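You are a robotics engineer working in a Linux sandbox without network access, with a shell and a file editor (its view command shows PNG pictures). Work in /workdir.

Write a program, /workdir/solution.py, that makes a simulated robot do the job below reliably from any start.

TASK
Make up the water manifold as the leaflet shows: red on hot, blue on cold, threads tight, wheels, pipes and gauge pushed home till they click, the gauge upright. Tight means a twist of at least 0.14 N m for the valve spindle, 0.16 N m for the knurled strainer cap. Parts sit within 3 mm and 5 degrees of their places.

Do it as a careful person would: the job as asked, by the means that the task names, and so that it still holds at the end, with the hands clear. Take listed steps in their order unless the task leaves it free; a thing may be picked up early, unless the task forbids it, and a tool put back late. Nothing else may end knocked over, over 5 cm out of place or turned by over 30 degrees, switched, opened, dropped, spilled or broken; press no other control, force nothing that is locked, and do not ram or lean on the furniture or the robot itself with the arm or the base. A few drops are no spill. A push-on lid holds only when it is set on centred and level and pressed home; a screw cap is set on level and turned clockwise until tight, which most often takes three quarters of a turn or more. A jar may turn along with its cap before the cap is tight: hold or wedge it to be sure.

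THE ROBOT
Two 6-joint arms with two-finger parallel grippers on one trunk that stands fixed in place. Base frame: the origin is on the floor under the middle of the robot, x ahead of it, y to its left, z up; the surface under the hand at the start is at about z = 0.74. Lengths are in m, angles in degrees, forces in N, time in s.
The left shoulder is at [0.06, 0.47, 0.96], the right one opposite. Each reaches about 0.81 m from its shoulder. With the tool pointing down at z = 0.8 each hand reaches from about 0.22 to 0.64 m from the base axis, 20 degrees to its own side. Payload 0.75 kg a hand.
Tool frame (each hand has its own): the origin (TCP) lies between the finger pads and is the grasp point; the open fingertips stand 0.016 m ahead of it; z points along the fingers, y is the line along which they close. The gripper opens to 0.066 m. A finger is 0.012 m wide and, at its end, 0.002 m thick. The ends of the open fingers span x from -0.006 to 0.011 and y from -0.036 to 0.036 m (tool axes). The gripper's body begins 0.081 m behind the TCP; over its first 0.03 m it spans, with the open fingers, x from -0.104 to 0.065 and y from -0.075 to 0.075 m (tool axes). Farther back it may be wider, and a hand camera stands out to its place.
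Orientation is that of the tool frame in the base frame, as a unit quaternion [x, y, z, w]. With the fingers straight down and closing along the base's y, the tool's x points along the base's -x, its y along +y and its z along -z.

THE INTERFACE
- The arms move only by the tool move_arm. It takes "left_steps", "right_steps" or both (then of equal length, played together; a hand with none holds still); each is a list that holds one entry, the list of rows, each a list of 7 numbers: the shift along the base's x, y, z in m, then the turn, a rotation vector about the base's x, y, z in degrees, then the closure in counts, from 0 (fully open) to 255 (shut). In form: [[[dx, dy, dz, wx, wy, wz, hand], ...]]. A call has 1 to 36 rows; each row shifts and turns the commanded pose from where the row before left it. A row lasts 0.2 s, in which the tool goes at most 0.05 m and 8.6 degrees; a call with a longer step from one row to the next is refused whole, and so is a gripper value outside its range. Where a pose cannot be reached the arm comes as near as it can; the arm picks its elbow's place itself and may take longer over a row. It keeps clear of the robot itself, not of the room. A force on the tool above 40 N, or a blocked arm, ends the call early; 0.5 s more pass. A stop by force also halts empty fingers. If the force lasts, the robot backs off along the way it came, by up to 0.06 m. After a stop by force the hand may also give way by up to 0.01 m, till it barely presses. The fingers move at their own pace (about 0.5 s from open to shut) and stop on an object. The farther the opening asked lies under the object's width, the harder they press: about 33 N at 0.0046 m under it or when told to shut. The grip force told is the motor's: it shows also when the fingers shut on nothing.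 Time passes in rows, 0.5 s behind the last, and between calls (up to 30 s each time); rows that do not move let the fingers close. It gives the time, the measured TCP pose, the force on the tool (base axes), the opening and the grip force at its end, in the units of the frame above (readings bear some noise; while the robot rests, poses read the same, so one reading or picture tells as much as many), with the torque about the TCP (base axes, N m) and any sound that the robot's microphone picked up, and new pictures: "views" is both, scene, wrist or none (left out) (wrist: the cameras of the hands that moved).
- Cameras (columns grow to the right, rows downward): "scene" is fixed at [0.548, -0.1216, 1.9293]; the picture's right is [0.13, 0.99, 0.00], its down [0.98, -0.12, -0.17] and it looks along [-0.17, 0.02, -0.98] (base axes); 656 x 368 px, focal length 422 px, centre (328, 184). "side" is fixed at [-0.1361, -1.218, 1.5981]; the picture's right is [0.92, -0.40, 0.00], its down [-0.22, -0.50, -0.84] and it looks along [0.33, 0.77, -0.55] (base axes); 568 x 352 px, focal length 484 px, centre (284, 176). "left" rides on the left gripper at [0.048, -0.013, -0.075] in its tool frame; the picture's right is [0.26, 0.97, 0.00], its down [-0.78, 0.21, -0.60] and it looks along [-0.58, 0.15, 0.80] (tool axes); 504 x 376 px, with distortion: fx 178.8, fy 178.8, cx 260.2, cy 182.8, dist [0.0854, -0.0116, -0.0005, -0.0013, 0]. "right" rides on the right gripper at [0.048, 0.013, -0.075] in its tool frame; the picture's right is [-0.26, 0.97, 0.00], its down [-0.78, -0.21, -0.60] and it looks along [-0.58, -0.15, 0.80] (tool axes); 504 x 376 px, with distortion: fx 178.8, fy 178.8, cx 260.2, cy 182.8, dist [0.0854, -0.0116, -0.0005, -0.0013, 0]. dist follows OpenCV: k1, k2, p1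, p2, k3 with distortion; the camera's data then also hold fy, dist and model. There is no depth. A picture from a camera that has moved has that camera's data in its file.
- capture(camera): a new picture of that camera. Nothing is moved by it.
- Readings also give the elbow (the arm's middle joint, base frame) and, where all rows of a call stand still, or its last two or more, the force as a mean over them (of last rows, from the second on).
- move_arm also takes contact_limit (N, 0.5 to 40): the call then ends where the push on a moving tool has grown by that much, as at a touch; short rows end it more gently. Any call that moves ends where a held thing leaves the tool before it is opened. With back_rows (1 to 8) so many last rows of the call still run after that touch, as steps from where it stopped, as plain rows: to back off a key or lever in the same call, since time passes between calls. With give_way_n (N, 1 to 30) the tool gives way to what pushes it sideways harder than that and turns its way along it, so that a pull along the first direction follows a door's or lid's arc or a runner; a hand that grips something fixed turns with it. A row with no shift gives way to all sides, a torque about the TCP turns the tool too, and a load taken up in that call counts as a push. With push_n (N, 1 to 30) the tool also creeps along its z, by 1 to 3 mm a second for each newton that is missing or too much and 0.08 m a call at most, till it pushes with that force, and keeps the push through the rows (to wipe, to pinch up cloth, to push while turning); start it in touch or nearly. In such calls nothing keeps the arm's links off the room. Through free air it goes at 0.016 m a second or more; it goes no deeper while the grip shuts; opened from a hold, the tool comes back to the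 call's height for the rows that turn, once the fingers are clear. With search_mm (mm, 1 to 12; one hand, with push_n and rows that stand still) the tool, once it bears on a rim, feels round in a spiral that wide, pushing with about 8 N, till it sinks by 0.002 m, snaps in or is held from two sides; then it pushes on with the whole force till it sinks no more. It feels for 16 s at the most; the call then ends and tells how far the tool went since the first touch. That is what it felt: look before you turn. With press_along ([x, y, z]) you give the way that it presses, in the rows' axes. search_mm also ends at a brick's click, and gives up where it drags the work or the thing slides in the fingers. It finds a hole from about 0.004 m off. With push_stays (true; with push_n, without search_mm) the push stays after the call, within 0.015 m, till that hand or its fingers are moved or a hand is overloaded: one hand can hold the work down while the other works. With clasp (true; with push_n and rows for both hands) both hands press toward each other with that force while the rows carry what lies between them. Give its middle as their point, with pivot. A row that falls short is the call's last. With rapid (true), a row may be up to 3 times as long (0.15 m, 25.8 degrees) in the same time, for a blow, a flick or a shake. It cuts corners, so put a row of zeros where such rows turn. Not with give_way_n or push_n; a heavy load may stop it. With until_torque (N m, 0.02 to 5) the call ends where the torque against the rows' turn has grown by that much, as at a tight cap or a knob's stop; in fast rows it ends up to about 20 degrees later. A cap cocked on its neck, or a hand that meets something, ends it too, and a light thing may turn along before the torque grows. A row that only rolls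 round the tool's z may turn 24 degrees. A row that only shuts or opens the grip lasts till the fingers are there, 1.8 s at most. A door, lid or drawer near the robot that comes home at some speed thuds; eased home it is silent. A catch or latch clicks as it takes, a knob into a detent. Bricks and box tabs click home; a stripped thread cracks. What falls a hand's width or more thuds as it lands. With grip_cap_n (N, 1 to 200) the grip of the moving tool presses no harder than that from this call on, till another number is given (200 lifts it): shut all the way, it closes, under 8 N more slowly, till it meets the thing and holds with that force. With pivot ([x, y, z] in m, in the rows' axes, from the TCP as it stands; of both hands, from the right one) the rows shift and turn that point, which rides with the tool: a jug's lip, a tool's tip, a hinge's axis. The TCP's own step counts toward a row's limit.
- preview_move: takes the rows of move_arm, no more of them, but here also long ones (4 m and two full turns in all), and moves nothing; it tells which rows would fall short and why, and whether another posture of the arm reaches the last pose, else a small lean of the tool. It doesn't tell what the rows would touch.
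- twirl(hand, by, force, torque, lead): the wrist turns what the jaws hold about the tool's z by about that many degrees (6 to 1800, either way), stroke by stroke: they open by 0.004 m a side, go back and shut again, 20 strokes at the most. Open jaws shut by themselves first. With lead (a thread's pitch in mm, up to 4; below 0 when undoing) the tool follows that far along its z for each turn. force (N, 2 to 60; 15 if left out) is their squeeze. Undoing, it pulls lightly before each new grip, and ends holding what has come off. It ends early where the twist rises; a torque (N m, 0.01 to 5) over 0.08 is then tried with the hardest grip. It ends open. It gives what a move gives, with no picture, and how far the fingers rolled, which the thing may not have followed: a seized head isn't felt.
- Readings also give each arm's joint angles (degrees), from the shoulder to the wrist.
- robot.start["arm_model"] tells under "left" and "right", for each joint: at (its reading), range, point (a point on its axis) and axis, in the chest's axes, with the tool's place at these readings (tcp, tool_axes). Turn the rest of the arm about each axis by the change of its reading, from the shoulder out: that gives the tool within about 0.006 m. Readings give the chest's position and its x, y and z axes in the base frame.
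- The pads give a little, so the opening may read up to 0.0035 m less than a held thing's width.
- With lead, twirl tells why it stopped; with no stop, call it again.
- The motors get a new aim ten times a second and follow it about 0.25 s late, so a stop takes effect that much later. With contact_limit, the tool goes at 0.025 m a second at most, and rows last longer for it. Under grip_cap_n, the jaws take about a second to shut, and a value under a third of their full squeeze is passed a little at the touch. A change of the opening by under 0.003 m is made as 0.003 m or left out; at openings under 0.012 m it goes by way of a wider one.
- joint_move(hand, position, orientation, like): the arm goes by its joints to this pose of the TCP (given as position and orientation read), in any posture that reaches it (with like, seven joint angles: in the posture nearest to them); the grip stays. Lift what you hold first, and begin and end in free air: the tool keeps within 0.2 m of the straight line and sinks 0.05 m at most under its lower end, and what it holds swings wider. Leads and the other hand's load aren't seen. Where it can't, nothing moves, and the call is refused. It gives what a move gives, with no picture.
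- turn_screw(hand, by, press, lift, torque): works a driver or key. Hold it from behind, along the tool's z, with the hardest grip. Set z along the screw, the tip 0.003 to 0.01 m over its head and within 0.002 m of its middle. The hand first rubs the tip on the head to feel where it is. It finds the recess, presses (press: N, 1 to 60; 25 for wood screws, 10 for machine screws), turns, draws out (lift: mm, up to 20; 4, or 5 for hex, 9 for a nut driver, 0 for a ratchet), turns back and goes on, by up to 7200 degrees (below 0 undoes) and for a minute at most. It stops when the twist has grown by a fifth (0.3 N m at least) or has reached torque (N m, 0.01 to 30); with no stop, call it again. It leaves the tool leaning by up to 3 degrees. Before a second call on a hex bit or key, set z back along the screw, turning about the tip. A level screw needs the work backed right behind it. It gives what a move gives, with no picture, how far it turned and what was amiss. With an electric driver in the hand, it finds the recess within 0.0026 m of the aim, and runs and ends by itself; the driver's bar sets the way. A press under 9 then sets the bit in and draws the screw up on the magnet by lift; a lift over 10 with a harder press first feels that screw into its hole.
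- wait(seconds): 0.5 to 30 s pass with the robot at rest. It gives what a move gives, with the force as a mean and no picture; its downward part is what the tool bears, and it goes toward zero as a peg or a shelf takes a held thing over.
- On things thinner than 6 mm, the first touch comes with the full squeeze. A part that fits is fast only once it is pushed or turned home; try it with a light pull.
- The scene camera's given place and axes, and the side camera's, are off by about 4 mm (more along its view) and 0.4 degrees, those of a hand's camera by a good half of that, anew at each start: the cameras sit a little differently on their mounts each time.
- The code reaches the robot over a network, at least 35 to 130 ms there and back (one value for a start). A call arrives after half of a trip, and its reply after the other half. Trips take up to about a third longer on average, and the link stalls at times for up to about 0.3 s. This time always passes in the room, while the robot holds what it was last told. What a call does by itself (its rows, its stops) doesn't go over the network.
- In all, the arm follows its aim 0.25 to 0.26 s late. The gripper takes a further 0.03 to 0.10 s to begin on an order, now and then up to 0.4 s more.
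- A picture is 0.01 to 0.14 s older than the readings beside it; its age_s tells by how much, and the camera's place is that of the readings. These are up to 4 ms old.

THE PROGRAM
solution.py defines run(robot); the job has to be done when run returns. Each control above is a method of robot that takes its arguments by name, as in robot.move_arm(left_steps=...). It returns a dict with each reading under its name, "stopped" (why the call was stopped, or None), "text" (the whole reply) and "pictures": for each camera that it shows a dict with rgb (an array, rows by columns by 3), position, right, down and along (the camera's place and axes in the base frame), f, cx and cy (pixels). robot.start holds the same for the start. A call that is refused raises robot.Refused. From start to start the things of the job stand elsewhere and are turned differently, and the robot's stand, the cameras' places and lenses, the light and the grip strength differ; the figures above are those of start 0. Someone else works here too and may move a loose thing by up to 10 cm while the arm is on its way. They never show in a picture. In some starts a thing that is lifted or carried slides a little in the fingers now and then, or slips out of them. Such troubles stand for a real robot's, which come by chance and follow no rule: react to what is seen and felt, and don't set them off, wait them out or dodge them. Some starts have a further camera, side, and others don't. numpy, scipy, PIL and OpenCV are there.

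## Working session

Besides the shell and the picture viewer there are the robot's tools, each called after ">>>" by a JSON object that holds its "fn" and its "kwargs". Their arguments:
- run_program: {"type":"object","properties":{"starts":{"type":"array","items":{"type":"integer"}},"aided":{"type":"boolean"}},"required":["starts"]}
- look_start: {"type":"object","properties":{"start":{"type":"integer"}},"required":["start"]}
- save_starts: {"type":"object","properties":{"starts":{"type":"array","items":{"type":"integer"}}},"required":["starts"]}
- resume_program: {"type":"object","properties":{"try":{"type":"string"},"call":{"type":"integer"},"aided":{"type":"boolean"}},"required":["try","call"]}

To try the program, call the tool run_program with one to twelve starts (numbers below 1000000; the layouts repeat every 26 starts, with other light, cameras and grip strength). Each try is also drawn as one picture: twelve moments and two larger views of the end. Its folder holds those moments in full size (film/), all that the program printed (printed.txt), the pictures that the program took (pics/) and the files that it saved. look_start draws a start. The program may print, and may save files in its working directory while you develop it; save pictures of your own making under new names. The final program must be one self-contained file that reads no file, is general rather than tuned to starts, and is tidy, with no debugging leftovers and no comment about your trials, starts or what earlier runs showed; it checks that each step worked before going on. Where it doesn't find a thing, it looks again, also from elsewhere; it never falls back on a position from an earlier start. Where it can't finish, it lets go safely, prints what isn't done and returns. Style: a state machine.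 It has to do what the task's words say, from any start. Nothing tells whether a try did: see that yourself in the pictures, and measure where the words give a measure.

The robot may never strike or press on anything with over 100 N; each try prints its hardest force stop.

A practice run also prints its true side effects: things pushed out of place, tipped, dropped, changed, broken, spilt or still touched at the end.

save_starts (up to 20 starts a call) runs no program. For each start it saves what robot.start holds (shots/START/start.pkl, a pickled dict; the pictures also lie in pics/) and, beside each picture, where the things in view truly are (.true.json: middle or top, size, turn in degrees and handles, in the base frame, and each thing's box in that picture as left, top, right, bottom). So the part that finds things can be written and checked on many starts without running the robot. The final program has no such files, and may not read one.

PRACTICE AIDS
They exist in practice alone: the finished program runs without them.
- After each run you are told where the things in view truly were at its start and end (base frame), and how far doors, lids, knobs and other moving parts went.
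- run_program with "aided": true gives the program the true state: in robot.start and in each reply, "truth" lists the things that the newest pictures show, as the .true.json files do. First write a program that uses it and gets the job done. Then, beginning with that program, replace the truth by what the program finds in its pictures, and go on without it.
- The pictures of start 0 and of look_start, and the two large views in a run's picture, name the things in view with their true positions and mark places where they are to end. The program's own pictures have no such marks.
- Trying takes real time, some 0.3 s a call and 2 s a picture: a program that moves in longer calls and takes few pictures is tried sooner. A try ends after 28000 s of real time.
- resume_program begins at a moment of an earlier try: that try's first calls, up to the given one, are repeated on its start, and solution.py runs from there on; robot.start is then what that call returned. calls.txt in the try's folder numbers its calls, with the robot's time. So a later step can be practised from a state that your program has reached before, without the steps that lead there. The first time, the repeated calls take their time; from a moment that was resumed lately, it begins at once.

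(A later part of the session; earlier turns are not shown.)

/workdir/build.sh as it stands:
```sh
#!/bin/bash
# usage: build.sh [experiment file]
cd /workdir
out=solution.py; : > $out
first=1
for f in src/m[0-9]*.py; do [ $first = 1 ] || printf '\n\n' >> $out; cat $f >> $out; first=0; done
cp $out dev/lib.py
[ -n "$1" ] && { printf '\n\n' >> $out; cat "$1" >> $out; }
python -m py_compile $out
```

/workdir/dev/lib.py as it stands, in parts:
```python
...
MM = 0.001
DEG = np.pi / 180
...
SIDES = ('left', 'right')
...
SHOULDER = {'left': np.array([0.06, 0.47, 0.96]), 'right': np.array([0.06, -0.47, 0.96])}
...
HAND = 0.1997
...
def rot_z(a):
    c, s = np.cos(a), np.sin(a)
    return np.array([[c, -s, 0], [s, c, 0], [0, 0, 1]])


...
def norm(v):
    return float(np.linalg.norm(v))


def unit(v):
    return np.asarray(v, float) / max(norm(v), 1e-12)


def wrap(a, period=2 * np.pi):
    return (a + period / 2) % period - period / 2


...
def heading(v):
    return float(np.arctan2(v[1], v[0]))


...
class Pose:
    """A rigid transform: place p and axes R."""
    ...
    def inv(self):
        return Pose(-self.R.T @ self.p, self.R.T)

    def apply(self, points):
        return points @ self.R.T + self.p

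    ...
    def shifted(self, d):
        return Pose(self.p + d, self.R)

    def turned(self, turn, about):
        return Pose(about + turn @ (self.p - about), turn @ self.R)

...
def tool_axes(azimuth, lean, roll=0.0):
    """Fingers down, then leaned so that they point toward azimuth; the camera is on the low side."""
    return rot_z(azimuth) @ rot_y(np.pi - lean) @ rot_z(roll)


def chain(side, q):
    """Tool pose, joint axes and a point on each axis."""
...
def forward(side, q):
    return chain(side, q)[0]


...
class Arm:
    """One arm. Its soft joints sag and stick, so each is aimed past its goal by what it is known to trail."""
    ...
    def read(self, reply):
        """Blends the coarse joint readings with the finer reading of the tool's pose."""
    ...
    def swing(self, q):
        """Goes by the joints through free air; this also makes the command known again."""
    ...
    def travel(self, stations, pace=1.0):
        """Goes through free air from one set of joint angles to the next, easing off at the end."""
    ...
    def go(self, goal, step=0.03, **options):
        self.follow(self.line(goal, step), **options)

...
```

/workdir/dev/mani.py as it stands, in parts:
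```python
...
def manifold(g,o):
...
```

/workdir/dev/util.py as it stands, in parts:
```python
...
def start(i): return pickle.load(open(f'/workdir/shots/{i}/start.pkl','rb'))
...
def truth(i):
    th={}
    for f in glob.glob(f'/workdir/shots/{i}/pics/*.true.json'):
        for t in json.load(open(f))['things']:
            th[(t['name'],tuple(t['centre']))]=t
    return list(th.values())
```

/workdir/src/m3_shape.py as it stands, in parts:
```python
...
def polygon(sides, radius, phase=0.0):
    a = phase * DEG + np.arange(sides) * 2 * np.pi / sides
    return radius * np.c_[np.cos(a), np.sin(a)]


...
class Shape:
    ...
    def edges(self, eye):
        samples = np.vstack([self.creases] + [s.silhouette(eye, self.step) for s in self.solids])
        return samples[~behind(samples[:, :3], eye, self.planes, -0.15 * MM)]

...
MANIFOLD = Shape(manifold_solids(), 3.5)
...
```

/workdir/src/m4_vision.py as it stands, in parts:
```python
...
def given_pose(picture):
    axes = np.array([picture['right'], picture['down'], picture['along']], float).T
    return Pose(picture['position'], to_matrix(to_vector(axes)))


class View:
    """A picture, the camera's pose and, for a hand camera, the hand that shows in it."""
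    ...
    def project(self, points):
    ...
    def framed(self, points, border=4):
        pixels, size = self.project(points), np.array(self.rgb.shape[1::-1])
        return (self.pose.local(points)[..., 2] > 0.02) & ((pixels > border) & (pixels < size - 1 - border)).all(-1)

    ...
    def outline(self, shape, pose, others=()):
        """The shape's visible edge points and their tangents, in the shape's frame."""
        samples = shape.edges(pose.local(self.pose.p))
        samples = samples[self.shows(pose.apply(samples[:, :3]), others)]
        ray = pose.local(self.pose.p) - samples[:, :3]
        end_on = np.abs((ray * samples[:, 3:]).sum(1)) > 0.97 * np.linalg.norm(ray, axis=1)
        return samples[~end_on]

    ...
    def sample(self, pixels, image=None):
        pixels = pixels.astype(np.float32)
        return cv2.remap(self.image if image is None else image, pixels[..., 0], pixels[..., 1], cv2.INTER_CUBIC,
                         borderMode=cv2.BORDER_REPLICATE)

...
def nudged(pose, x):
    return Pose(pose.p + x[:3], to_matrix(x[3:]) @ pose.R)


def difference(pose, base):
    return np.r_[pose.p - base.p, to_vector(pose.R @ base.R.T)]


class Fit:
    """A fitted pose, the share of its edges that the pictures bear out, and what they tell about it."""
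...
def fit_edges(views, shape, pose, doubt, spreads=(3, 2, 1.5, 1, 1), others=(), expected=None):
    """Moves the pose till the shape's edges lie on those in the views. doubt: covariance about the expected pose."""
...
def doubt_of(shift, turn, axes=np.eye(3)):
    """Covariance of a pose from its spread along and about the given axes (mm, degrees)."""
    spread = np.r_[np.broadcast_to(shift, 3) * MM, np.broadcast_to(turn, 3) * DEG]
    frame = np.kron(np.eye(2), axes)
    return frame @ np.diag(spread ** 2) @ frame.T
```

View /workdir/v/a.png

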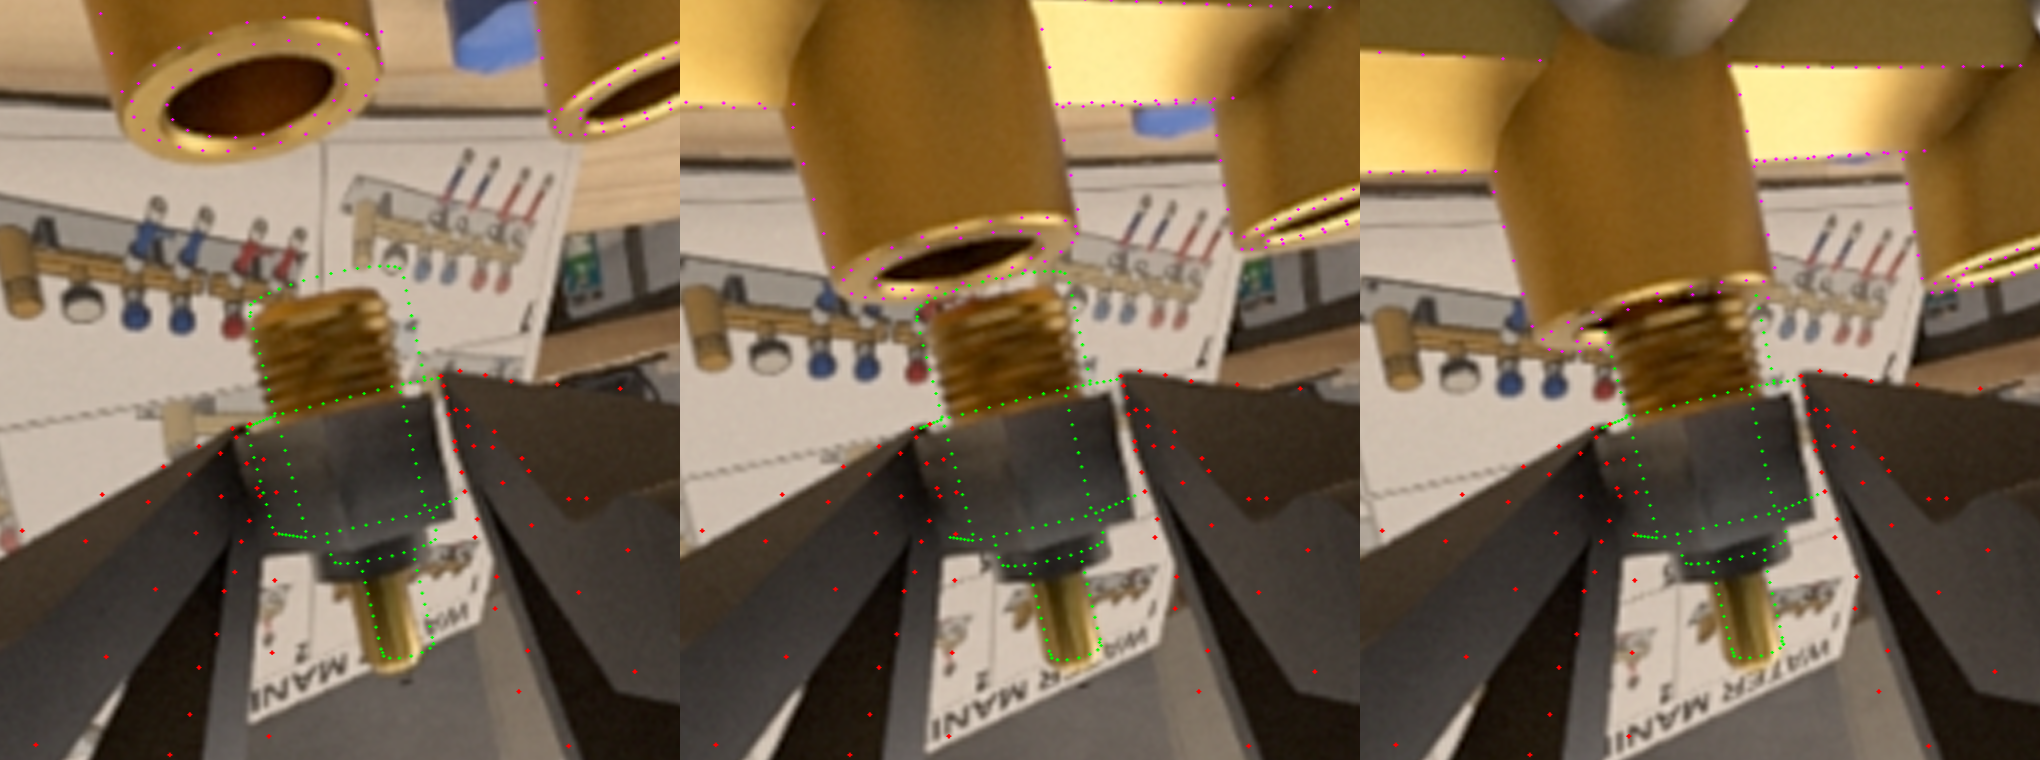

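```bash
cd /workdir; df -h . | tail -1; du -sh runs/*; ls runs/009_start0/pics | head -20; cat runs/009_start0/pics/024_right.json; python - <<'E'
import pickle
s=pickle.load(open('shots/0/start.pkl','rb'))
print({k:(v if k!='rgb' else v.shape) for k,v in s['pictures']['right'].items()}); print([k for k in s])
L=pickle.load(open('runs/005_start0/log.pkl','rb')); print(type(L),len(L),type(L[0]),L[0].keys() if isinstance(L[0],dict) else [type(x) for x in L[0]])
E
cat dev/kc.py | head -40
```

```text
/dev/vda        252G  1.8G   80G   3% /
1.4M	runs/003_start13
23M	runs/004_start0
56M	runs/005_start0
5.9M	runs/006_start0
14M	runs/007_start0
15M	runs/007_start1
15M	runs/007_start2
6.4M	runs/008_start0
8.7M	runs/009_start0
000_left.json
000_left.png
000_right.json
000_right.png
000_scene.json
000_scene.png
000_side.json
000_side.png
006_right.json
006_right.png
008_right.json
008_right.png
010_right.json
010_right.png
012_right.json
012_right.png
015_right.json
015_right.png
024_right.json
024_right.png
{"position": [0.4329, -0.2, 0.8547], "right": [-0.3998, 0.8662, 0.2996], "down": [-0.0401, -0.3431, 0.9385], "along": [0.9158, 0.3632, 0.1719], "f": 178.8, "cx": 260.2, "cy": 182.8, "fy": 178.8, "dist": [0.0854, -0.0116, -0.0005, -0.0013, 0], "model": "radial", "age_s": 0.128}{'position': array([ 0.2794, -0.125 ,  1.109 ]), 'right': array([ 0.254 ,  0.9672, -0.009 ]), 'down': array([ 0.7807, -0.1995,  0.5922]), 'along': array([ 0.571 , -0.1575, -0.8057]), 'f': 178.8, 'cx': 260.2, 'cy': 182.8, 'fy': 178.8, 'dist': array([ 0.0854, -0.0116, -0.0005, -0.0013,  0.    ]), 'model': 'radial', 'age_s': 0.116, 'rgb': (376, 504, 3)}
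['stopped', 'text', 't', 'left_position', 'left_orientation', 'left_ft_force', 'left_ft_torque', 'left_opening', 'left_grasp_force', 'left_joint angles', 'left_elbow', 'right_position', 'right_orientation', 'right_ft_force', 'right_ft_torque', 'right_opening', 'right_grasp_force', 'right_joint angles', 'right_elbow', 'chest position', 'chest axes', 'pictures', 'arm_model']
<class 'list'> 68 <class 'dict'> dict_keys(['side', 'qc', 'qprev', 'r', 'g'])
from ba import *
from scipy.optimize import least_squares
views=pickle.load(open('views3.pkl','rb'))
for side in ('right','left'):
    V=[v for v in views if v['l']['side']==side and v['n']>200]
    D=[]
    for v in V:
        r=v['l']['r']; p=np.array(r[side+'_position']); R=Rot.from_quat(r[side+'_orientation']).as_matrix(); q=qof(side,r[side+'_joint angles'])
        c0=v['cam0']; D.append(dict(q=q,p=p,R=R,mp=R.T@(c0.p-p),mR=R.T@c0.R,c=v['cam'],c0=c0,H=v['H'],d=np.sign(v['l']['qc']-v['l']['qprev'])))
    mp=np.mean([d['mp'] for d in D],0); mR=rm(np.mean([rv(d['mR']) for d in D],0)); print(side,mp*1000,np.std([d['mp'] for d in D],0)*1000,np.round(mR,4).tolist())
    print('sd pos',np.median([np.sqrt(np.diag(np.linalg.inv(d['H'])))*[1e3,1e3,1e3,57,57,57] for d in D],0))
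    for d in D:
        R=d['c0'].R@mR.T; p=d['c0'].p-R@mp; d['q']=ik(side,p,R,d['q'])
        _,_,a,o=chain(side,d['q']); z=np.array([0,0,-1.])
        w=o[3]; e=o[2]; sh=o[0]
        ms=[(1.0,(sh+e)/2,1),(0.8,(e+w)/2,2),(0.9,w+R[:,2]*0.08-R[:,0]*0.01,5)]
        d['g']=np.array([sum(m*9.81*np.cross(c-o[j],z)@a[j] for m,c,k in ms if j<=k) for j in range(6)])
    def pred(x,d):
        q=d['q']+np.radians(x[:6]+x[6:12]*d['g']+x[12:18]*d['d']+x[33:39]*np.sin(d['q'])+x[39:45]*np.cos(d['q']))
        p,R=fk(side,q); p=p+R@x[27:30]/1000; R=R@rm(np.radians(x[30:33]))
        return p+R@(mp+x[18:21]/1000)+x[24:27]/1000,R@rm(np.radians(x[21:24]))@mR
    def err(x):
        out=[]
        for d in D:
            p,R=pred(x,d); out.append(np.r_[(p-d['c'].p)*1000,np.degrees(rv(R@d['c'].R.T))])
        return np.array(out)
    for name,sd in (('off',[5]*6+[0]*12+[2.5]*3+[.3]*3+[1,1,0]+[0]*18),('off+tool',[5]*6+[0]*12+[5]*3+[5]*3+[1,1,0]+[0]*18),('+grav',[5]*6+[2]*6+[0]*6+[5]*3+[5]*3+[1,1,0]+[0]*18),('+lash',[5]*6+[2]*6+[1]*6+[5]*3+[5]*3+[1,1,0]+[0]*18),('+sin',[5]*6+[2]*6+[1]*6+[5]*3+[5]*3+[1,1,0]+[0]*6+[2]*12)):
        sd=np.array(sd,float); m=sd>0
        def full(y): x=np.zeros(45); x[m]=y; return x
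        y=least_squares(lambda y: np.r_[(err(full(y))/[.4,.4,.4,.15,.15,.15]).ravel(),y/sd[m]],np.zeros(m.sum()),loss='soft_l1').x
        x=full(y); print(name,'rms',np.sqrt((err(x)**2).mean(0)),'\n   off',x[:6],'grav',x[6:12],'lash',x[12:18],'mount',x[18:24],'org',x[24:27],x[33:] if name=='+sin' else '')
    print(err(x))
```

```bash
cd /workdir/dev; cat > t2.py <<'E'
from dv import *
for i in range(26):
    T=truth(i); pp=[t['centre'] for t in T if 'pipe' in t['name']]; o=np.array([pp[0][0]+0.1766,min(p[1] for p in pp)-0.0804])
    lf=[t for t in T if 'leaf' in t['name']]
    print(i,o.round(3),[(np.round(t['centre'][:2]-o,3).tolist(),t['centre'][2],t['size'],t['yaw'],t['tilt'],t['foot_top_z']) for t in lf], 'far',[(t['name'][-7:],np.round(t['centre'][:2]-o,3).tolist()) for t in T if t['centre'][0]>o[0]+0.02 and 'leaf' not in t['name'] and 'shirt' not in t['name'] and -0.42<t['centre'][1]-o[1]<0.08])
print(set(t['name'] for i in range(26) for t in truth(i)))
E
python t2.py
```

```text
0 [0.51 0.06] [] far [('ndwheel', [0.094, -0.08])]
1 [0.51 0.16] [] far [('ndwheel', [0.105, 0.054])]
2 [0.56 0.16] [] far [('e gauge', [0.079, -0.247])]
3 [0.56 0.16] [] far []
4 [0.56 0.16] [] far [('spindle', [0.032, -0.394])]
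5 [0.56 0.16] [] far [('e gauge', [0.07, -0.089])]
6 [0.51 0.11] [] far [('spindle', [0.037, -0.364])]
7 [0.56 0.16] [] far []
8 [0.51 0.26] [] far []
9 [0.51 0.26] [] far [('spindle', [0.117, -0.4])]
10 [0.56 0.06] [] far [('spindle', [0.037, -0.211]), ('ndwheel', [0.101, 0.021]), ('spindle', [0.059, -0.417])]
11 [0.56 0.21] [] far []
12 [0.56 0.06] [] far []
13 [0.56 0.16] [] far []
14 [0.56 0.11] [] far [('ndwheel', [0.129, 0.066])]
15 [0.51 0.11] [] far [('ndwheel', [0.102, -0.076])]
16 [0.51 0.16] [] far [('ndwheel', [0.106, 0.012]), ('ndwheel', [0.071, -0.126])]
17 [0.56 0.21] [] far []
18 [0.56 0.16] [] far [('spindle', [0.066, -0.27])]
19 [0.51 0.26] [] far [('e gauge', [0.064, -0.198])]
20 [0.56 0.06] [] far []
21 [0.51 0.21] [] far [('spindle', [0.042, -0.065]), ('spindle', [0.04, -0.221])]
22 [0.56 0.16] [([0.206, -0.147], 0.873, [0.42, 0.193, 0.265], -88.0, 0, [0.74, 1.005])] far []
23 [0.51 0.11] [([0.202, -0.288], 0.873, [0.42, 0.193, 0.265], -89.0, 0, [0.74, 1.005])] far []
24 [0.56 0.11] [] far [('ndwheel', [0.065, -0.162]), ('ndwheel', [0.119, 0.071])]
25 [0.56 0.16] [] far [('spindle', [0.072, -0.285]), ('e gauge', [0.08, -0.212])]
{'leaflet', 'valve spindle', 'blue handwheel', 'knurled strainer cap', 'red handwheel', 'pressure gauge', 'red pipe tail', 'blue pipe tail', 'mesh strainer'}
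```

```bash
cd /workdir/src
cat >> m4_vision.py <<'E'


def edge_maps(view, blur):
    """For eight directions, how much the picture changes along that direction rather than across it."""
    smooth = cv2.GaussianBlur(view.image, (0, 0), 0.8)
    gx, gy = cv2.Sobel(smooth, cv2.CV_32F, 1, 0) / 8, cv2.Sobel(smooth, cv2.CV_32F, 0, 1) / 8
    xx, xy, yy = (gx * gx).sum(2), (gx * gy).sum(2), (gy * gy).sum(2)
    size = [np.sqrt(np.maximum(c * c * xx + 2 * c * s * xy + s * s * yy, 0)) for c, s in polygon(16, 1)[:8]]
    return np.array([cv2.GaussianBlur(np.clip((size[k] - size[k - 4]) / 15, -1, 1).astype(np.float32), (0, 0), blur)
                     for k in range(8)])


def edge_scores(view, maps, samples, pose, moved):
    """How well the edge samples match the picture in each of the moved copies of their points."""
    normals = view.normals(samples, pose)[2]
    direction = np.round(np.arctan2(normals[:, 1], normals[:, 0]) / np.pi * 8).astype(int) % 8
    pixels = np.clip(np.round(view.project(moved)).astype(int), 0, np.array(maps.shape[:0:-1]) - 1)
    return maps[direction, pixels[..., 1], pixels[..., 0]].mean(-1)


def lattice(*ranges):
    return np.stack(np.meshgrid(*ranges, indexing='ij'), -1).reshape(-1, len(ranges))


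class Plan:
    """A view redrawn as seen from straight above, true to scale at one height."""

    def __init__(self, view, z, low, high, cell):
        self.z, self.low, self.cell = z, np.array(low[:2], float), cell
        xs, ys = (np.arange(low[i], high[i], cell) for i in (0, 1))
        self.points = lattice(xs, ys, [z]).reshape(len(xs), len(ys), 3)
        self.image = np.clip(view.sample(view.project(self.points)), 0, 255)
        self.valid = view.framed(self.points, 1)

    def place(self, row, column):
        return np.r_[self.low + np.array([row, column]) * self.cell, self.z]

    def blobs(self, mask, least):
        """The points of each patch of the mask that covers at least that area, the largest first."""
        count, labels, stats, _ = cv2.connectedComponentsWithStats((mask & self.valid).astype(np.uint8))
        found = [self.points[labels == k] for k in range(1, count) if stats[k, 4] * self.cell ** 2 >= least]
        return sorted(found, key=len, reverse=True)


def main_direction(points):
    return np.linalg.svd(points - points.mean(0), full_matrices=False)[2][0]


def disc(radius):
    return cv2.getStructuringElement(cv2.MORPH_ELLIPSE, (2 * int(radius) + 1,) * 2)


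# ---------------------------------------------------------------- calibration

TABLE_Z = 0.74
BENCH_LOW, BENCH_HIGH = (0.2, -0.72), (0.8, 0.62)


def find_manifold(view):
    """The manifold's pose from the overhead picture: its brass bar first, then its edges."""
    plan = Plan(view, TABLE_Z + 0.055, BENCH_LOW, BENCH_HIGH, 2 * MM)
    red, green, blue = cv2.split(plan.image)
    brassy = (green - blue) / (red + 10)
    mask = (brassy > np.median(brassy) + 0.16) & (green > 0.66 * red)
    mask = cv2.morphologyEx(mask.astype(np.uint8), cv2.MORPH_CLOSE, np.ones((1, 19), np.uint8)) > 0
    maps, best = edge_maps(view, 1.0), Fit(None)
    for bar in plan.blobs(mask, 0.002)[:2]:
        axes = rot_z(wrap(heading(main_direction(bar)) - np.pi / 2, np.pi))
        pose = Pose(bar.mean(0) * [1, 1, 0] + axes @ [0, 0.168, TABLE_Z], axes)
        samples = view.outline(MANIFOLD, pose)[::2]
        shifts = lattice(np.arange(-12, 13, 3), np.arange(-60, 61, 3), [0]) * MM @ axes.T
        scores = edge_scores(view, maps, samples, pose, pose.apply(samples[:, :3]) + shifts[:, None])
        fit = fit_edges([view], MANIFOLD, pose.shifted(shifts[scores.argmax()]),
                        doubt_of([8, 8, 0.5], [0.1, 0.1, 3]), (2, 2, 1.5, 1, 1))
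        best = max(best, fit, key=lambda f: f.score)
    return best.pose if best.score > 0.25 else None


class Calibration:
    """Joint offsets, hand camera mounts and the manifold's pose, from all that the hands have seen of it."""

    ARM_SPREAD = np.r_[np.radians([1, 1, 1, 4, 4, 4]), [3 * MM] * 3, [0.3 * DEG] * 3]
    MANIFOLD_SPREAD = np.r_[8 * MM, 8 * MM, 0.7 * MM, 0.02 * DEG, 0.02 * DEG, 0.3 * DEG]

    def __init__(self, arms, manifold):
        self.arms, self.first, self.manifold = arms, manifold, manifold
        self.x = np.zeros(30)
        self.sightings = []

    def span(self, side):
        return slice(6, 18) if side == 'left' else slice(18, 30)

    def camera(self, side, q, given):
        x = self.x[self.span(side)]
        mount = nudged(forward(side, q).inv() @ given, x[6:])
        return forward(side, q + x[:6]) @ mount

    def view(self, arm, picture):
        view = View(picture, self.camera(arm.side, arm.q, given_pose(picture)), arm.tool, arm.opening)
        view.source = arm.side, arm.q.copy(), given_pose(picture)
        return view

    def seen_count(self, side):
        return sum(source[0] == side for source, _, _ in self.sightings)

    def wobble(self, view, shift, turn):
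        """Covariance of the manifold's pose that comes of a camera off by so many mm and degrees."""
        lever = np.eye(6)
        lever[:3, 3:] = np.cross(np.eye(3), self.manifold.p - view.pose.p).T
        return lever @ doubt_of(shift, turn) @ lever.T

    def guesses(self, view):
        """Poses of the manifold that match the view if the wrist is read up to 8 degrees wrong."""
        samples = view.outline(MANIFOLD, self.manifold)[::3]
        if len(samples) < 20:
            return []
        maps, points = edge_maps(view, 2.0), self.manifold.apply(samples[:, :3])
        turns = Rotation.from_rotvec(lattice(*[np.radians(np.arange(-8, 8.1, 1))] * 3)).as_matrix()
        found = []
        for pivot in (view.pose.p, view.tool.p - view.tool.axis * HAND):
            moved = pivot + (points - pivot) @ turns.transpose(0, 2, 1)
            order = np.argsort(-edge_scores(view, maps, samples, self.manifold, moved))
            found += [self.manifold.turned(turns[k], pivot) for k in order[[0, 6]]]
        return found

    def sight(self, view, others=()):
        """Fits the manifold in a hand camera's view and learns from it."""
        known = self.seen_count(view.source[0])
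        if known < 2:
            fits = [fit_edges([view], MANIFOLD, guess, self.wobble(view, 8, 4), (4, 3, 3, 2, 2, 1.5, 1, 1), others)
                    for guess in [self.manifold] + self.guesses(view)]
            fit = max(fits, key=lambda f: f.score)
        elif known < 5:
            fit = fit_edges([view], MANIFOLD, self.manifold, self.wobble(view, 4, 2), (5, 4, 3, 2, 1.5, 1, 1), others)
        else:
            fit = fit_edges([view], MANIFOLD, self.manifold, self.wobble(view, 1, 0.4), (2.5, 2, 1.5, 1, 1), others)
        if fit.score < 0.42 or fit.count < 120:
            return None
        doubt = np.linalg.inv(fit.information + np.eye(6)) + self.wobble(view, 0.25, 0.08)
        self.sightings.append((view.source, view.pose.inv() @ fit.pose, np.linalg.inv(doubt)))
        self.solve()
        return fit

    def solve(self):
        prior = np.r_[self.MANIFOLD_SPREAD, self.ARM_SPREAD, self.ARM_SPREAD] ** -2
        for k in range(4):
            normal, pull = np.diag(prior), -prior * self.x
            for (side, q, given), seen, weight in self.sightings:
                camera, span = self.camera(side, q, given), self.span(side)
                tool, axes, points = chain(side, q + self.x[span][:6])
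                where = camera @ seen
                slope = np.zeros((6, 30))
                slope[:, :6] = -np.eye(6)
                slope[:, span] = np.vstack([np.c_[np.cross(axes, where.p - points), axes],
                                            np.c_[tool.R.T, np.zeros((3, 3))],
                                            np.c_[np.cross(tool.R.T, where.p - camera.p), tool.R.T]]).T
                miss = difference(where, self.manifold)
                weight = weight / (1 + (k > 1) * miss @ weight @ miss / 40)
                normal += slope.T @ weight @ slope
                pull -= slope.T @ weight @ miss
            self.x += np.linalg.solve(normal, pull)
            self.manifold = nudged(self.first, self.x[:6])
        for side, arm in self.arms.items():
            arm.offset = self.x[self.span(side)][:6].copy()
E
cd ..; cat > exp/rec.py <<'E'
import pickle, time
np.set_printoptions(precision=2,suppress=True,linewidth=200)
class Recorder:
    def __init__(s,robot):
        s._r=robot; s.start=robot.start; s.Refused=robot.Refused; s._f=open('rec.pkl','wb'); s.n=0; pickle.dump(('start',{},robot.start),s._f)
    def __getattr__(s,name):
        def call(**k):
            try: r=getattr(s._r,name)(**k)
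            except s.Refused as e:
                pickle.dump((name,k,str(e)),s._f); raise
            s.n+=1; s.last=r; pickle.dump((name,k,r),s._f); s._f.flush(); return r
        return call
def near(reply,name,p):
    ts=[t for t in reply.get('truth',[]) if name in t['name']]
    return min(ts,key=lambda t:norm(np.array(t['centre'])-p)) if ts else None
def tell(t): return None if t is None else (t['centre'],t['yaw'],t['tilt'])
def other(r): return {k:v for k,v in r.items() if not k.startswith(('left','right','chest')) and k not in('pictures','text','truth','t','stopped')}
def safe(f,*a,**k):
    try: return f(*a,**k)
    except Trouble as e: print('  trouble',e)
def look_pose(arm,target,az,lean,roll,dist):
    A=tool_axes(heading(target-SHOULDER[arm.side])+az*DEG,lean*DEG,roll*DEG)
    return Pose(target-A@(np.array([0.048,0,-0.075])+dist*unit([-0.22,0,1])),A)
def snap(robot,cal,arm):
    r=robot.capture(camera=arm.side); arm.read(r); return cal.view(arm,r['pictures'][arm.side])
def park(arm): arm.travel([arm.solve(Pose(SHOULDER[arm.side]*[0,1.1,0]+[0.22,0,1.03],tool_axes(0,10*DEG)),np.zeros(6))],pace=2)
def calibrate(robot,verbose=True):
    arms={s:Arm(robot,s) for s in SIDES}
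    for a in arms.values(): a.swing(a.solve(Pose(SHOULDER[a.side]*[0,1.1,0]+[0.22,0,1.03],tool_axes(0,10*DEG))))
    pic=robot.capture(camera='scene')['pictures']['scene']; M=find_manifold(View(pic,given_pose(pic)))
    cal=Calibration(arms,M)
    for a in arms.values():
        sg=1 if a.side=='left' else -1
        for y,az,lean,roll,d in ((-.17,0,25,0,.24),(-.12,25,35,0,.19),(-.07,-20,15,50,.18),(-.07,30,20,-60,.18),(-.15,0,62,0,.2),(-.1,-25,45,0,.17),(-.03,0,5,0,.2)):
            y=y if sg>0 else -0.3-y
            T=look_pose(a,cal.manifold.apply(np.array([0,y,0.06])),az*sg,lean,roll*sg,d); q=a.solve(T,np.zeros(6))
            if q is None or q[2]<30*DEG: print('skip',y,az,lean); continue
            a.travel([q],pace=1.5); v=snap(robot,cal,a); old=cal.manifold; t0=time.time(); f=cal.sight(v)
            if verbose: print(a.side,None if f is None else (round(f.score,2),f.count,(f.pose.apply(np.array([0,y,.06]))-old.apply(np.array([0,y,.06])))*1000),round(time.time()-t0,2))
        park(a)
    print(np.degrees(cal.x[6:12]),cal.x[12:15]*1000,np.degrees(cal.x[18:24]),cal.x[24:27]*1000,cal.manifold.p*1000,np.degrees(cal.x[5]))
    return arms,cal
E
cat > exp/e3.py <<'E'
exec(open('/workdir/exp/rec.py').read())
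def run(robot):
    robot=Recorder(robot)
    arms,cal=calibrate(robot)
    T=robot.capture(camera='scene')['truth']; rng=np.random.default_rng(int(cal.x[7]*1e6)%1000)
    for side,a in arms.items():
        ts=[t for t in T if (t['centre'][1]>0)==(side=='left') and 'leaf' not in t['name'] and 'shirt' not in t['name']]
        for t in sorted(ts,key=lambda t:t['centre'][1]):
            c=np.array(t['centre'])
            for k in range(50):
                P=look_pose(a,c+rng.normal(0,0.008,3),rng.uniform(-35,35),rng.uniform(5,25+k),0,rng.uniform(0.14,0.2)); q=a.solve(P,np.zeros(6))
                if q is not None and q[2]>35*DEG and P.p[2]>(0.89 if P.p[0]>cal.manifold.p[0]-0.09 or (P.p[1]<cal.manifold.p[1]-0.33) else 0.83): break
            else: continue
            hi=P.shifted(Z*max(0.02,0.93-P.p[2])); 
            safe(a.travel,[a.solve(a.tool.shifted(Z*max(0.0,0.93-a.tool.p[2]))),a.solve(hi,q),q],pace=1.5); v=snap(robot,cal,a)
        a.go(a.tool.shifted(Z*0.1)); park(a)
    pickle.dump((cal.x,cal.first.p,cal.first.R),open('cal.pkl','wb'))
    print('.'*3000)
E
./build.sh exp/e3.py; cd dev; cat > t3.py <<'E'
from dv import *
import time
for i in range(26):
    T=truth(i); pp=[t['centre'] for t in T if 'pipe' in t['name']]; o=np.array([pp[0][0]+0.1766,min(p[1] for p in pp)-0.0804])
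    pic=start(i)['pictures']['scene']; t0=time.time(); M=find_manifold(View(pic,given_pose(pic)))
    print(i,None if M is None else ((M.p[:2]-o)*1000,round(np.degrees(heading(M.R[:,0])),2)),round(time.time()-t0,2))
E
python t3.py
```

```text
0 (array([-5.79,  4.61]), np.float64(0.08)) 0.17
1 (array([-20.18, -68.38]), np.float64(0.0)) 0.22
2 (array([-0.41,  1.32]), np.float64(0.4)) 0.14
3 (array([ 3.72, -5.93]), np.float64(0.21)) 0.14
4 (array([0.66, 4.53]), np.float64(-0.2)) 0.14
5 (array([-4.44, -2.65]), np.float64(0.08)) 0.14
6 (array([ -3.3 , -11.46]), np.float64(-0.08)) 0.13
7 (array([  6.96, -13.14]), np.float64(-0.18)) 0.14
8 (array([-2.26, 12.83]), np.float64(-0.32)) 0.13
9 (array([ 1.64, -7.73]), np.float64(-0.01)) 0.14
10 (array([-12.31,   4.42]), np.float64(0.06)) 0.14
11 (array([-1.42, -7.6 ]), np.float64(0.1)) 0.15
12 (array([ -2.43, -63.65]), np.float64(-0.36)) 0.22
13 (array([2.1 , 4.53]), np.float64(-0.0)) 0.14
14 (array([-1.86, 43.79]), np.float64(0.32)) 0.22
15 (array([ 6.13, -6.41]), np.float64(-0.37)) 0.15
16 (array([-3.45, -5.67]), np.float64(-0.03)) 0.16
17 (array([ 3.35, -1.51]), np.float64(0.03)) 0.15
18 (array([2.75, 5.23]), np.float64(-0.34)) 0.15
19 (array([3.83, 9.14]), np.float64(-0.07)) 0.16
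20 (array([-3.33,  2.72]), np.float64(0.17)) 0.15
21 (array([10.1 ,  7.29]), np.float64(-0.5)) 0.15
22 (array([ -0.18, -67.39]), np.float64(-0.06)) 0.24
23 (array([ 4.17, -4.27]), np.float64(-0.24)) 0.15
24 (array([  2.01, -67.76]), np.float64(0.18)) 0.24
25 (array([-9.64, -5.97]), np.float64(-0.2)) 0.16
```

```bash
cd /workdir; sed -i 's/np.arange(-60, 61, 3)/np.arange(-120, 121, 3)/' src/m4_vision.py; ./build.sh exp/e3.py; sed -i "s/    print('.'\*3000)//" solution.py
```

```text
(no output)
```

>>> {"fn": "run_program", "kwargs": {"starts": [0,4,6,10,21,25], "aided": true}}

```text
start 0: the program crashed; ended at 8 s after 5 calls; force stops 0; side effects: none; picture: runs/010_start0/film.png
truly, at the start (base frame, m): mesh strainer middle [0.333, -0.505, 0.787], turned -75.0 degrees; valve spindle middle [0.387, -0.593, 0.752], turned -112.0 degrees; red handwheel middle [0.399, 0.068, 0.751], turned 72.0 degrees; red pipe tail middle [0.337, 0.187, 0.754], turned -90.0 degrees; valve spindle middle [0.333, -0.313, 0.752], turned -141.0 degrees; red handwheel middle [0.605, 0.26, 0.751], turned -49.0 degrees; red pipe tail middle [0.337, 0.281, 0.754], turned -90.0 degrees; valve spindle middle [0.345, -0.228, 0.752], turned 23.0 degrees; blue handwheel middle [0.608, -0.023, 0.751], turned -150.0 degrees; blue pipe tail middle [0.337, 0.137, 0.754], turned -90.0 degrees; valve spindle middle [0.401, -0.144, 0.752], turned 178.0 degrees; blue handwheel middle [0.424, -0.002, 0.751], turned 32.0 degrees; blue pipe tail middle [0.337, 0.235, 0.754], turned -90.0 degrees; knurled strainer cap middle [0.433, -0.487, 0.773], turned -116.0 degrees; pressure gauge middle [0.281, -0.08, 0.763], turned 68.0 degrees
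truly, at the end (base frame, m): mesh strainer middle [0.333, -0.505, 0.787], turned -75.0 degrees; valve spindle middle [0.387, -0.593, 0.752], turned -112.0 degrees; red handwheel middle [0.399, 0.068, 0.751], turned 72.0 degrees; red pipe tail middle [0.337, 0.187, 0.754], turned -90.0 degrees; valve spindle middle [0.333, -0.313, 0.752], turned -141.0 degrees; red handwheel middle [0.605, 0.26, 0.751], turned -49.0 degrees; red pipe tail middle [0.337, 0.281, 0.754], turned -90.0 degrees; valve spindle middle [0.345, -0.228, 0.752], turned 23.0 degrees; blue handwheel middle [0.608, -0.023, 0.751], turned -150.0 degrees; blue pipe tail middle [0.337, 0.137, 0.754], turned -90.0 degrees; valve spindle middle [0.401, -0.144, 0.752], turned 178.0 degrees; blue handwheel middle [0.424, -0.002, 0.751], turned 32.0 degrees; blue pipe tail middle [0.337, 0.235, 0.754], turned -90.0 degrees; knurled strainer cap middle [0.433, -0.487, 0.773], turned -116.0 degrees; pressure gauge middle [0.281, -0.08, 0.763], turned 68.0 degrees; leaflet middle [0.776, -0.118, 0.873], turned -94.0 degrees
skip -0.17 0 25
Traceback (most recent call last):
  File "solution.py", line 767, in run
    arms,cal=calibrate(robot)
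             ~~~~~~~~~^^^^^^^
  File "<string>", line 38, in calibrate
  File "<string>", line 25, in snap
  File "solution.py", line 186, in read
    q = np.radians(np.delete(np.array(reply[side + '_joint angles'], float), 2)) * READING_SIGN[side]
                                      ~~~~~^^^^^^^^^^^^^^^^^^^^^^^^
KeyError: 'left_joint angles'

start 4: the program crashed; ended at 8 s after 5 calls; force stops 0; side effects: none; picture: runs/010_start4/film.png
truly, at the start (base frame, m): mesh strainer middle [0.378, -0.375, 0.787], turned -63.0 degrees; valve spindle middle [0.498, 0.029, 0.752], turned 31.0 degrees; red handwheel middle [0.427, 0.096, 0.751], turned -12.0 degrees; red pipe tail middle [0.387, 0.287, 0.754], turned -90.0 degrees; valve spindle middle [0.382, -0.09, 0.752], turned 5.0 degrees; red handwheel middle [0.486, 0.262, 0.751], turned -155.0 degrees; red pipe tail middle [0.387, 0.381, 0.754], turned -90.0 degrees; valve spindle middle [0.596, -0.237, 0.752], turned 111.0 degrees; blue handwheel middle [0.351, 0.164, 0.751], turned -177.0 degrees; blue pipe tail middle [0.387, 0.237, 0.754], turned -90.0 degrees; valve spindle middle [0.33, -0.103, 0.752], turned -21.0 degrees; blue handwheel middle [0.583, 0.366, 0.751], turned 39.0 degrees; blue pipe tail middle [0.387, 0.335, 0.754], turned -90.0 degrees; knurled strainer cap middle [0.488, -0.366, 0.773], turned -74.0 degrees; pressure gauge middle [0.525, -0.464, 0.763], turned 78.0 degrees
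truly, at the end (base frame, m): mesh strainer middle [0.378, -0.375, 0.787], turned -63.0 degrees; valve spindle middle [0.498, 0.029, 0.752], turned 31.0 degrees; red handwheel middle [0.427, 0.096, 0.751], turned -12.0 degrees; red pipe tail middle [0.387, 0.287, 0.754], turned -90.0 degrees; valve spindle middle [0.382, -0.09, 0.752], turned 5.0 degrees; red handwheel middle [0.486, 0.262, 0.751], turned -155.0 degrees; red pipe tail middle [0.387, 0.381, 0.754], turned -90.0 degrees; valve spindle middle [0.596, -0.237, 0.752], turned 111.0 degrees; blue handwheel middle [0.351, 0.164, 0.751], turned -177.0 degrees; blue pipe tail middle [0.387, 0.237, 0.754], turned -90.0 degrees; valve spindle middle [0.33, -0.103, 0.752], turned -21.0 degrees; blue handwheel middle [0.583, 0.366, 0.751], turned 39.0 degrees; blue pipe tail middle [0.387, 0.335, 0.754], turned -90.0 degrees; knurled strainer cap middle [0.488, -0.366, 0.773], turned -74.0 degrees; pressure gauge middle [0.525, -0.464, 0.763], turned 78.0 degrees; leaflet middle [0.798, -0.035, 0.873], turned -77.0 degrees
Traceback (most recent call last):
  File "solution.py", line 767, in run
    arms,cal=calibrate(robot)
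             ~~~~~~~~~^^^^^^^
  File "<string>", line 38, in calibrate
  File "<string>", line 25, in snap
  File "solution.py", line 186, in read
    q = np.radians(np.delete(np.array(reply[side + '_joint angles'], float), 2)) * READING_SIGN[side]
                                      ~~~~~^^^^^^^^^^^^^^^^^^^^^^^^
KeyError: 'left_joint angles'

start 6: the program crashed; ended at 8 s after 5 calls; force stops 0; side effects: none; picture: runs/010_start6/film.png
truly, at the start (base frame, m): mesh strainer middle [0.329, -0.456, 0.787], turned -92.0 degrees; valve spindle middle [0.551, -0.257, 0.755], turned 9.0 degrees; red handwheel middle [0.467, 0.227, 0.751], turned -127.0 degrees; red pipe tail middle [0.337, 0.237, 0.754], turned -90.0 degrees; valve spindle middle [0.364, -0.559, 0.752], turned -8.0 degrees; red handwheel middle [0.649, 0.321, 0.751], turned 138.0 degrees; red pipe tail middle [0.337, 0.331, 0.754], turned -90.0 degrees; valve spindle middle [0.423, -0.166, 0.752], turned 74.0 degrees; blue handwheel middle [0.273, 0.097, 0.751], turned 17.0 degrees; blue pipe tail middle [0.337, 0.187, 0.754], turned -90.0 degrees; valve spindle middle [0.437, -0.082, 0.752], turned 87.0 degrees; blue handwheel middle [0.579, 0.336, 0.751], turned -109.0 degrees; blue pipe tail middle [0.337, 0.285, 0.754], turned -90.0 degrees; knurled strainer cap middle [0.39, -0.474, 0.773], turned -91.0 degrees; pressure gauge middle [0.33, -0.185, 0.763], turned 20.0 degrees
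truly, at the end (base frame, m): mesh strainer middle [0.329, -0.456, 0.787], turned -92.0 degrees; valve spindle middle [0.551, -0.257, 0.755], turned 9.0 degrees; red handwheel middle [0.467, 0.227, 0.751], turned -127.0 degrees; red pipe tail middle [0.337, 0.237, 0.754], turned -90.0 degrees; valve spindle middle [0.364, -0.559, 0.752], turned -8.0 degrees; red handwheel middle [0.649, 0.321, 0.751], turned 138.0 degrees; red pipe tail middle [0.337, 0.331, 0.754], turned -90.0 degrees; valve spindle middle [0.423, -0.166, 0.752], turned 74.0 degrees; blue handwheel middle [0.273, 0.097, 0.751], turned 17.0 degrees; blue pipe tail middle [0.337, 0.187, 0.754], turned -90.0 degrees; valve spindle middle [0.437, -0.082, 0.752], turned 87.0 degrees; blue handwheel middle [0.579, 0.336, 0.751], turned -109.0 degrees; blue pipe tail middle [0.337, 0.285, 0.754], turned -90.0 degrees; knurled strainer cap middle [0.39, -0.474, 0.773], turned -91.0 degrees; pressure gauge middle [0.33, -0.185, 0.763], turned 20.0 degrees; leaflet middle [0.748, -0.052, 0.873], turned -100.0 degrees
Traceback (most recent call last):
  File "solution.py", line 767, in run
    arms,cal=calibrate(robot)
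             ~~~~~~~~~^^^^^^^
  File "<string>", line 38, in calibrate
  File "<string>", line 25, in snap
  File "solution.py", line 186, in read
    q = np.radians(np.delete(np.array(reply[side + '_joint angles'], float), 2)) * READING_SIGN[side]
                                      ~~~~~^^^^^^^^^^^^^^^^^^^^^^^^
KeyError: 'left_joint angles'

start 10: the program crashed; ended at 9 s after 5 calls; force stops 0; side effects: none; picture: runs/010_start10/film.png
truly, at the start (base frame, m): mesh strainer middle [0.427, -0.478, 0.787], turned -112.0 degrees; valve spindle middle [0.601, -0.154, 0.755], turned 179.0 degrees; red handwheel middle [0.665, 0.078, 0.751], turned -146.0 degrees; red pipe tail middle [0.387, 0.187, 0.754], turned -90.0 degrees; valve spindle middle [0.389, -0.319, 0.752], turned 141.0 degrees; red handwheel middle [0.531, 0.202, 0.751], turned 134.0 degrees; red pipe tail middle [0.387, 0.281, 0.754], turned -90.0 degrees; valve spindle middle [0.623, -0.36, 0.752], turned -168.0 degrees; blue handwheel middle [0.504, 0.299, 0.751], turned 19.0 degrees; blue pipe tail middle [0.387, 0.137, 0.754], turned -90.0 degrees; valve spindle middle [0.47, -0.267, 0.752], turned -135.0 degrees; blue handwheel middle [0.453, 0.432, 0.751], turned 97.0 degrees; blue pipe tail middle [0.387, 0.235, 0.754], turned -90.0 degrees; knurled strainer cap middle [0.481, -0.48, 0.773], turned -87.0 degrees; pressure gauge middle [0.476, -0.066, 0.763], turned -6.0 degrees
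truly, at the end (base frame, m): mesh strainer middle [0.427, -0.478, 0.787], turned -112.0 degrees; valve spindle middle [0.601, -0.154, 0.755], turned 179.0 degrees; red handwheel middle [0.665, 0.078, 0.751], turned -146.0 degrees; red pipe tail middle [0.387, 0.187, 0.754], turned -90.0 degrees; valve spindle middle [0.389, -0.319, 0.752], turned 141.0 degrees; red handwheel middle [0.531, 0.202, 0.751], turned 134.0 degrees; red pipe tail middle [0.387, 0.281, 0.754], turned -90.0 degrees; valve spindle middle [0.623, -0.36, 0.752], turned -168.0 degrees; blue handwheel middle [0.504, 0.299, 0.751], turned 19.0 degrees; blue pipe tail middle [0.387, 0.137, 0.754], turned -90.0 degrees; valve spindle middle [0.47, -0.267, 0.752], turned -135.0 degrees; blue handwheel middle [0.453, 0.432, 0.751], turned 97.0 degrees; blue pipe tail middle [0.387, 0.235, 0.754], turned -90.0 degrees; knurled strainer cap middle [0.481, -0.48, 0.773], turned -87.0 degrees; pressure gauge middle [0.476, -0.066, 0.763], turned -6.0 degrees; leaflet middle [0.838, -0.091, 0.873], turned -91.0 degrees
skip -0.17 0 25
Traceback (most recent call last):
  File "solution.py", line 767, in run
    arms,cal=calibrate(robot)
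             ~~~~~~~~~^^^^^^^
  File "<string>", line 38, in calibrate
  File "<string>", line 25, in snap
  File "solution.py", line 186, in read
    q = np.radians(np.delete(np.array(reply[side + '_joint angles'], float), 2)) * READING_SIGN[side]
                                      ~~~~~^^^^^^^^^^^^^^^^^^^^^^^^
KeyError: 'left_joint angles'

start 21: the program crashed; ended at 7 s after 5 calls; force stops 0; side effects: none; picture: runs/010_start21/film.png
truly, at the start (base frame, m): mesh strainer middle [0.426, -0.286, 0.787], turned -81.0 degrees; valve spindle middle [0.344, 0.021, 0.752], turned -85.0 degrees; red handwheel middle [0.473, 0.45, 0.751], turned 126.0 degrees; red pipe tail middle [0.337, 0.337, 0.754], turned -90.0 degrees; valve spindle middle [0.556, 0.142, 0.755], turned 20.0 degrees; red handwheel middle [0.586, 0.301, 0.751], turned -111.0 degrees; red pipe tail middle [0.337, 0.431, 0.754], turned -90.0 degrees; valve spindle middle [0.554, -0.014, 0.755], turned 82.0 degrees; blue handwheel middle [0.583, 0.454, 0.751], turned 54.0 degrees; blue pipe tail middle [0.337, 0.287, 0.754], turned -90.0 degrees; valve spindle middle [0.305, -0.072, 0.752], turned -158.0 degrees; blue handwheel middle [0.328, 0.212, 0.751], turned 50.0 degrees; blue pipe tail middle [0.337, 0.385, 0.754], turned -90.0 degrees; knurled strainer cap middle [0.429, -0.346, 0.773], turned -69.0 degrees; pressure gauge middle [0.518, -0.324, 0.763], turned 106.0 degrees
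truly, at the end (base frame, m): mesh strainer middle [0.426, -0.286, 0.787], turned -81.0 degrees; valve spindle middle [0.344, 0.021, 0.752], turned -85.0 degrees; red handwheel middle [0.473, 0.45, 0.751], turned 126.0 degrees; red pipe tail middle [0.337, 0.337, 0.754], turned -90.0 degrees; valve spindle middle [0.556, 0.142, 0.755], turned 20.0 degrees; red handwheel middle [0.586, 0.301, 0.751], turned -111.0 degrees; red pipe tail middle [0.337, 0.431, 0.754], turned -90.0 degrees; valve spindle middle [0.554, -0.014, 0.755], turned 82.0 degrees; blue handwheel middle [0.583, 0.454, 0.751], turned 54.0 degrees; blue pipe tail middle [0.337, 0.287, 0.754], turned -90.0 degrees; valve spindle middle [0.305, -0.072, 0.752], turned -158.0 degrees; blue handwheel middle [0.328, 0.212, 0.751], turned 50.0 degrees; blue pipe tail middle [0.337, 0.385, 0.754], turned -90.0 degrees; knurled strainer cap middle [0.429, -0.346, 0.773], turned -69.0 degrees; pressure gauge middle [0.518, -0.324, 0.763], turned 106.0 degrees; leaflet middle [0.754, -0.093, 0.873], turned -87.0 degrees
Traceback (most recent call last):
  File "solution.py", line 767, in run
    arms,cal=calibrate(robot)
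             ~~~~~~~~~^^^^^^^
  File "<string>", line 38, in calibrate
  File "<string>", line 25, in snap
  File "solution.py", line 186, in read
    q = np.radians(np.delete(np.array(reply[side + '_joint angles'], float), 2)) * READING_SIGN[side]
                                      ~~~~~^^^^^^^^^^^^^^^^^^^^^^^^
KeyError: 'left_joint angles'

start 25: the program crashed; ended at 7 s after 5 calls; force stops 0; side effects: none; picture: runs/010_start25/film.png
truly, at the start (base frame, m): mesh strainer middle [0.421, -0.401, 0.787], turned -109.0 degrees; valve spindle middle [0.309, -0.368, 0.752], turned -166.0 degrees; red handwheel middle [0.586, 0.316, 0.751], turned -124.0 degrees; red pipe tail middle [0.387, 0.287, 0.754], turned -90.0 degrees; valve spindle middle [0.438, -0.101, 0.752], turned -138.0 degrees; red handwheel middle [0.579, 0.471, 0.751], turned 169.0 degrees; red pipe tail middle [0.387, 0.381, 0.754], turned -90.0 degrees; valve spindle middle [0.636, -0.128, 0.752], turned 120.0 degrees; blue handwheel middle [0.427, 0.122, 0.751], turned -16.0 degrees; blue pipe tail middle [0.387, 0.237, 0.754], turned -90.0 degrees; valve spindle middle [0.475, -0.186, 0.752], turned 115.0 degrees; blue handwheel middle [0.516, 0.259, 0.751], turned -105.0 degrees; blue pipe tail middle [0.387, 0.335, 0.754], turned -90.0 degrees; knurled strainer cap middle [0.488, -0.418, 0.773], turned -79.0 degrees; pressure gauge middle [0.644, -0.055, 0.763], turned -9.0 degrees
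truly, at the end (base frame, m): mesh strainer middle [0.421, -0.401, 0.787], turned -109.0 degrees; valve spindle middle [0.309, -0.368, 0.752], turned -166.0 degrees; red handwheel middle [0.586, 0.316, 0.751], turned -124.0 degrees; red pipe tail middle [0.387, 0.287, 0.754], turned -90.0 degrees; valve spindle middle [0.438, -0.101, 0.752], turned -138.0 degrees; red handwheel middle [0.579, 0.471, 0.751], turned 169.0 degrees; red pipe tail middle [0.387, 0.381, 0.754], turned -90.0 degrees; valve spindle middle [0.636, -0.128, 0.752], turned 120.0 degrees; blue handwheel middle [0.427, 0.122, 0.751], turned -16.0 degrees; blue pipe tail middle [0.387, 0.237, 0.754], turned -90.0 degrees; valve spindle middle [0.475, -0.186, 0.752], turned 115.0 degrees; blue handwheel middle [0.516, 0.259, 0.751], turned -105.0 degrees; blue pipe tail middle [0.387, 0.335, 0.754], turned -90.0 degrees; knurled strainer cap middle [0.488, -0.418, 0.773], turned -79.0 degrees; pressure gauge middle [0.644, -0.055, 0.763], turned -9.0 degrees; leaflet middle [0.811, 0.018, 0.873], turned -95.0 degrees
Traceback (most recent call last):
  File "solution.py", line 767, in run
    arms,cal=calibrate(robot)
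             ~~~~~~~~~^^^^^^^
  File "<string>", line 38, in calibrate
  File "<string>", line 25, in snap
  File "solution.py", line 186, in read
    q = np.radians(np.delete(np.array(reply[side + '_joint angles'], float), 2)) * READING_SIGN[side]
                                      ~~~~~^^^^^^^^^^^^^^^^^^^^^^^^
KeyError: 'left_joint angles'
```

```bash
cd /workdir; sed -i 's/r=robot.capture(camera=arm.side); arm.read(r); return/r=robot.capture(camera=arm.side); return/' exp/rec.py; sed -i "/print('.'\*3000)/d" exp/e3.py; rm -rf runs/010*; ./build.sh exp/e3.py
```

```text
(no output)
```

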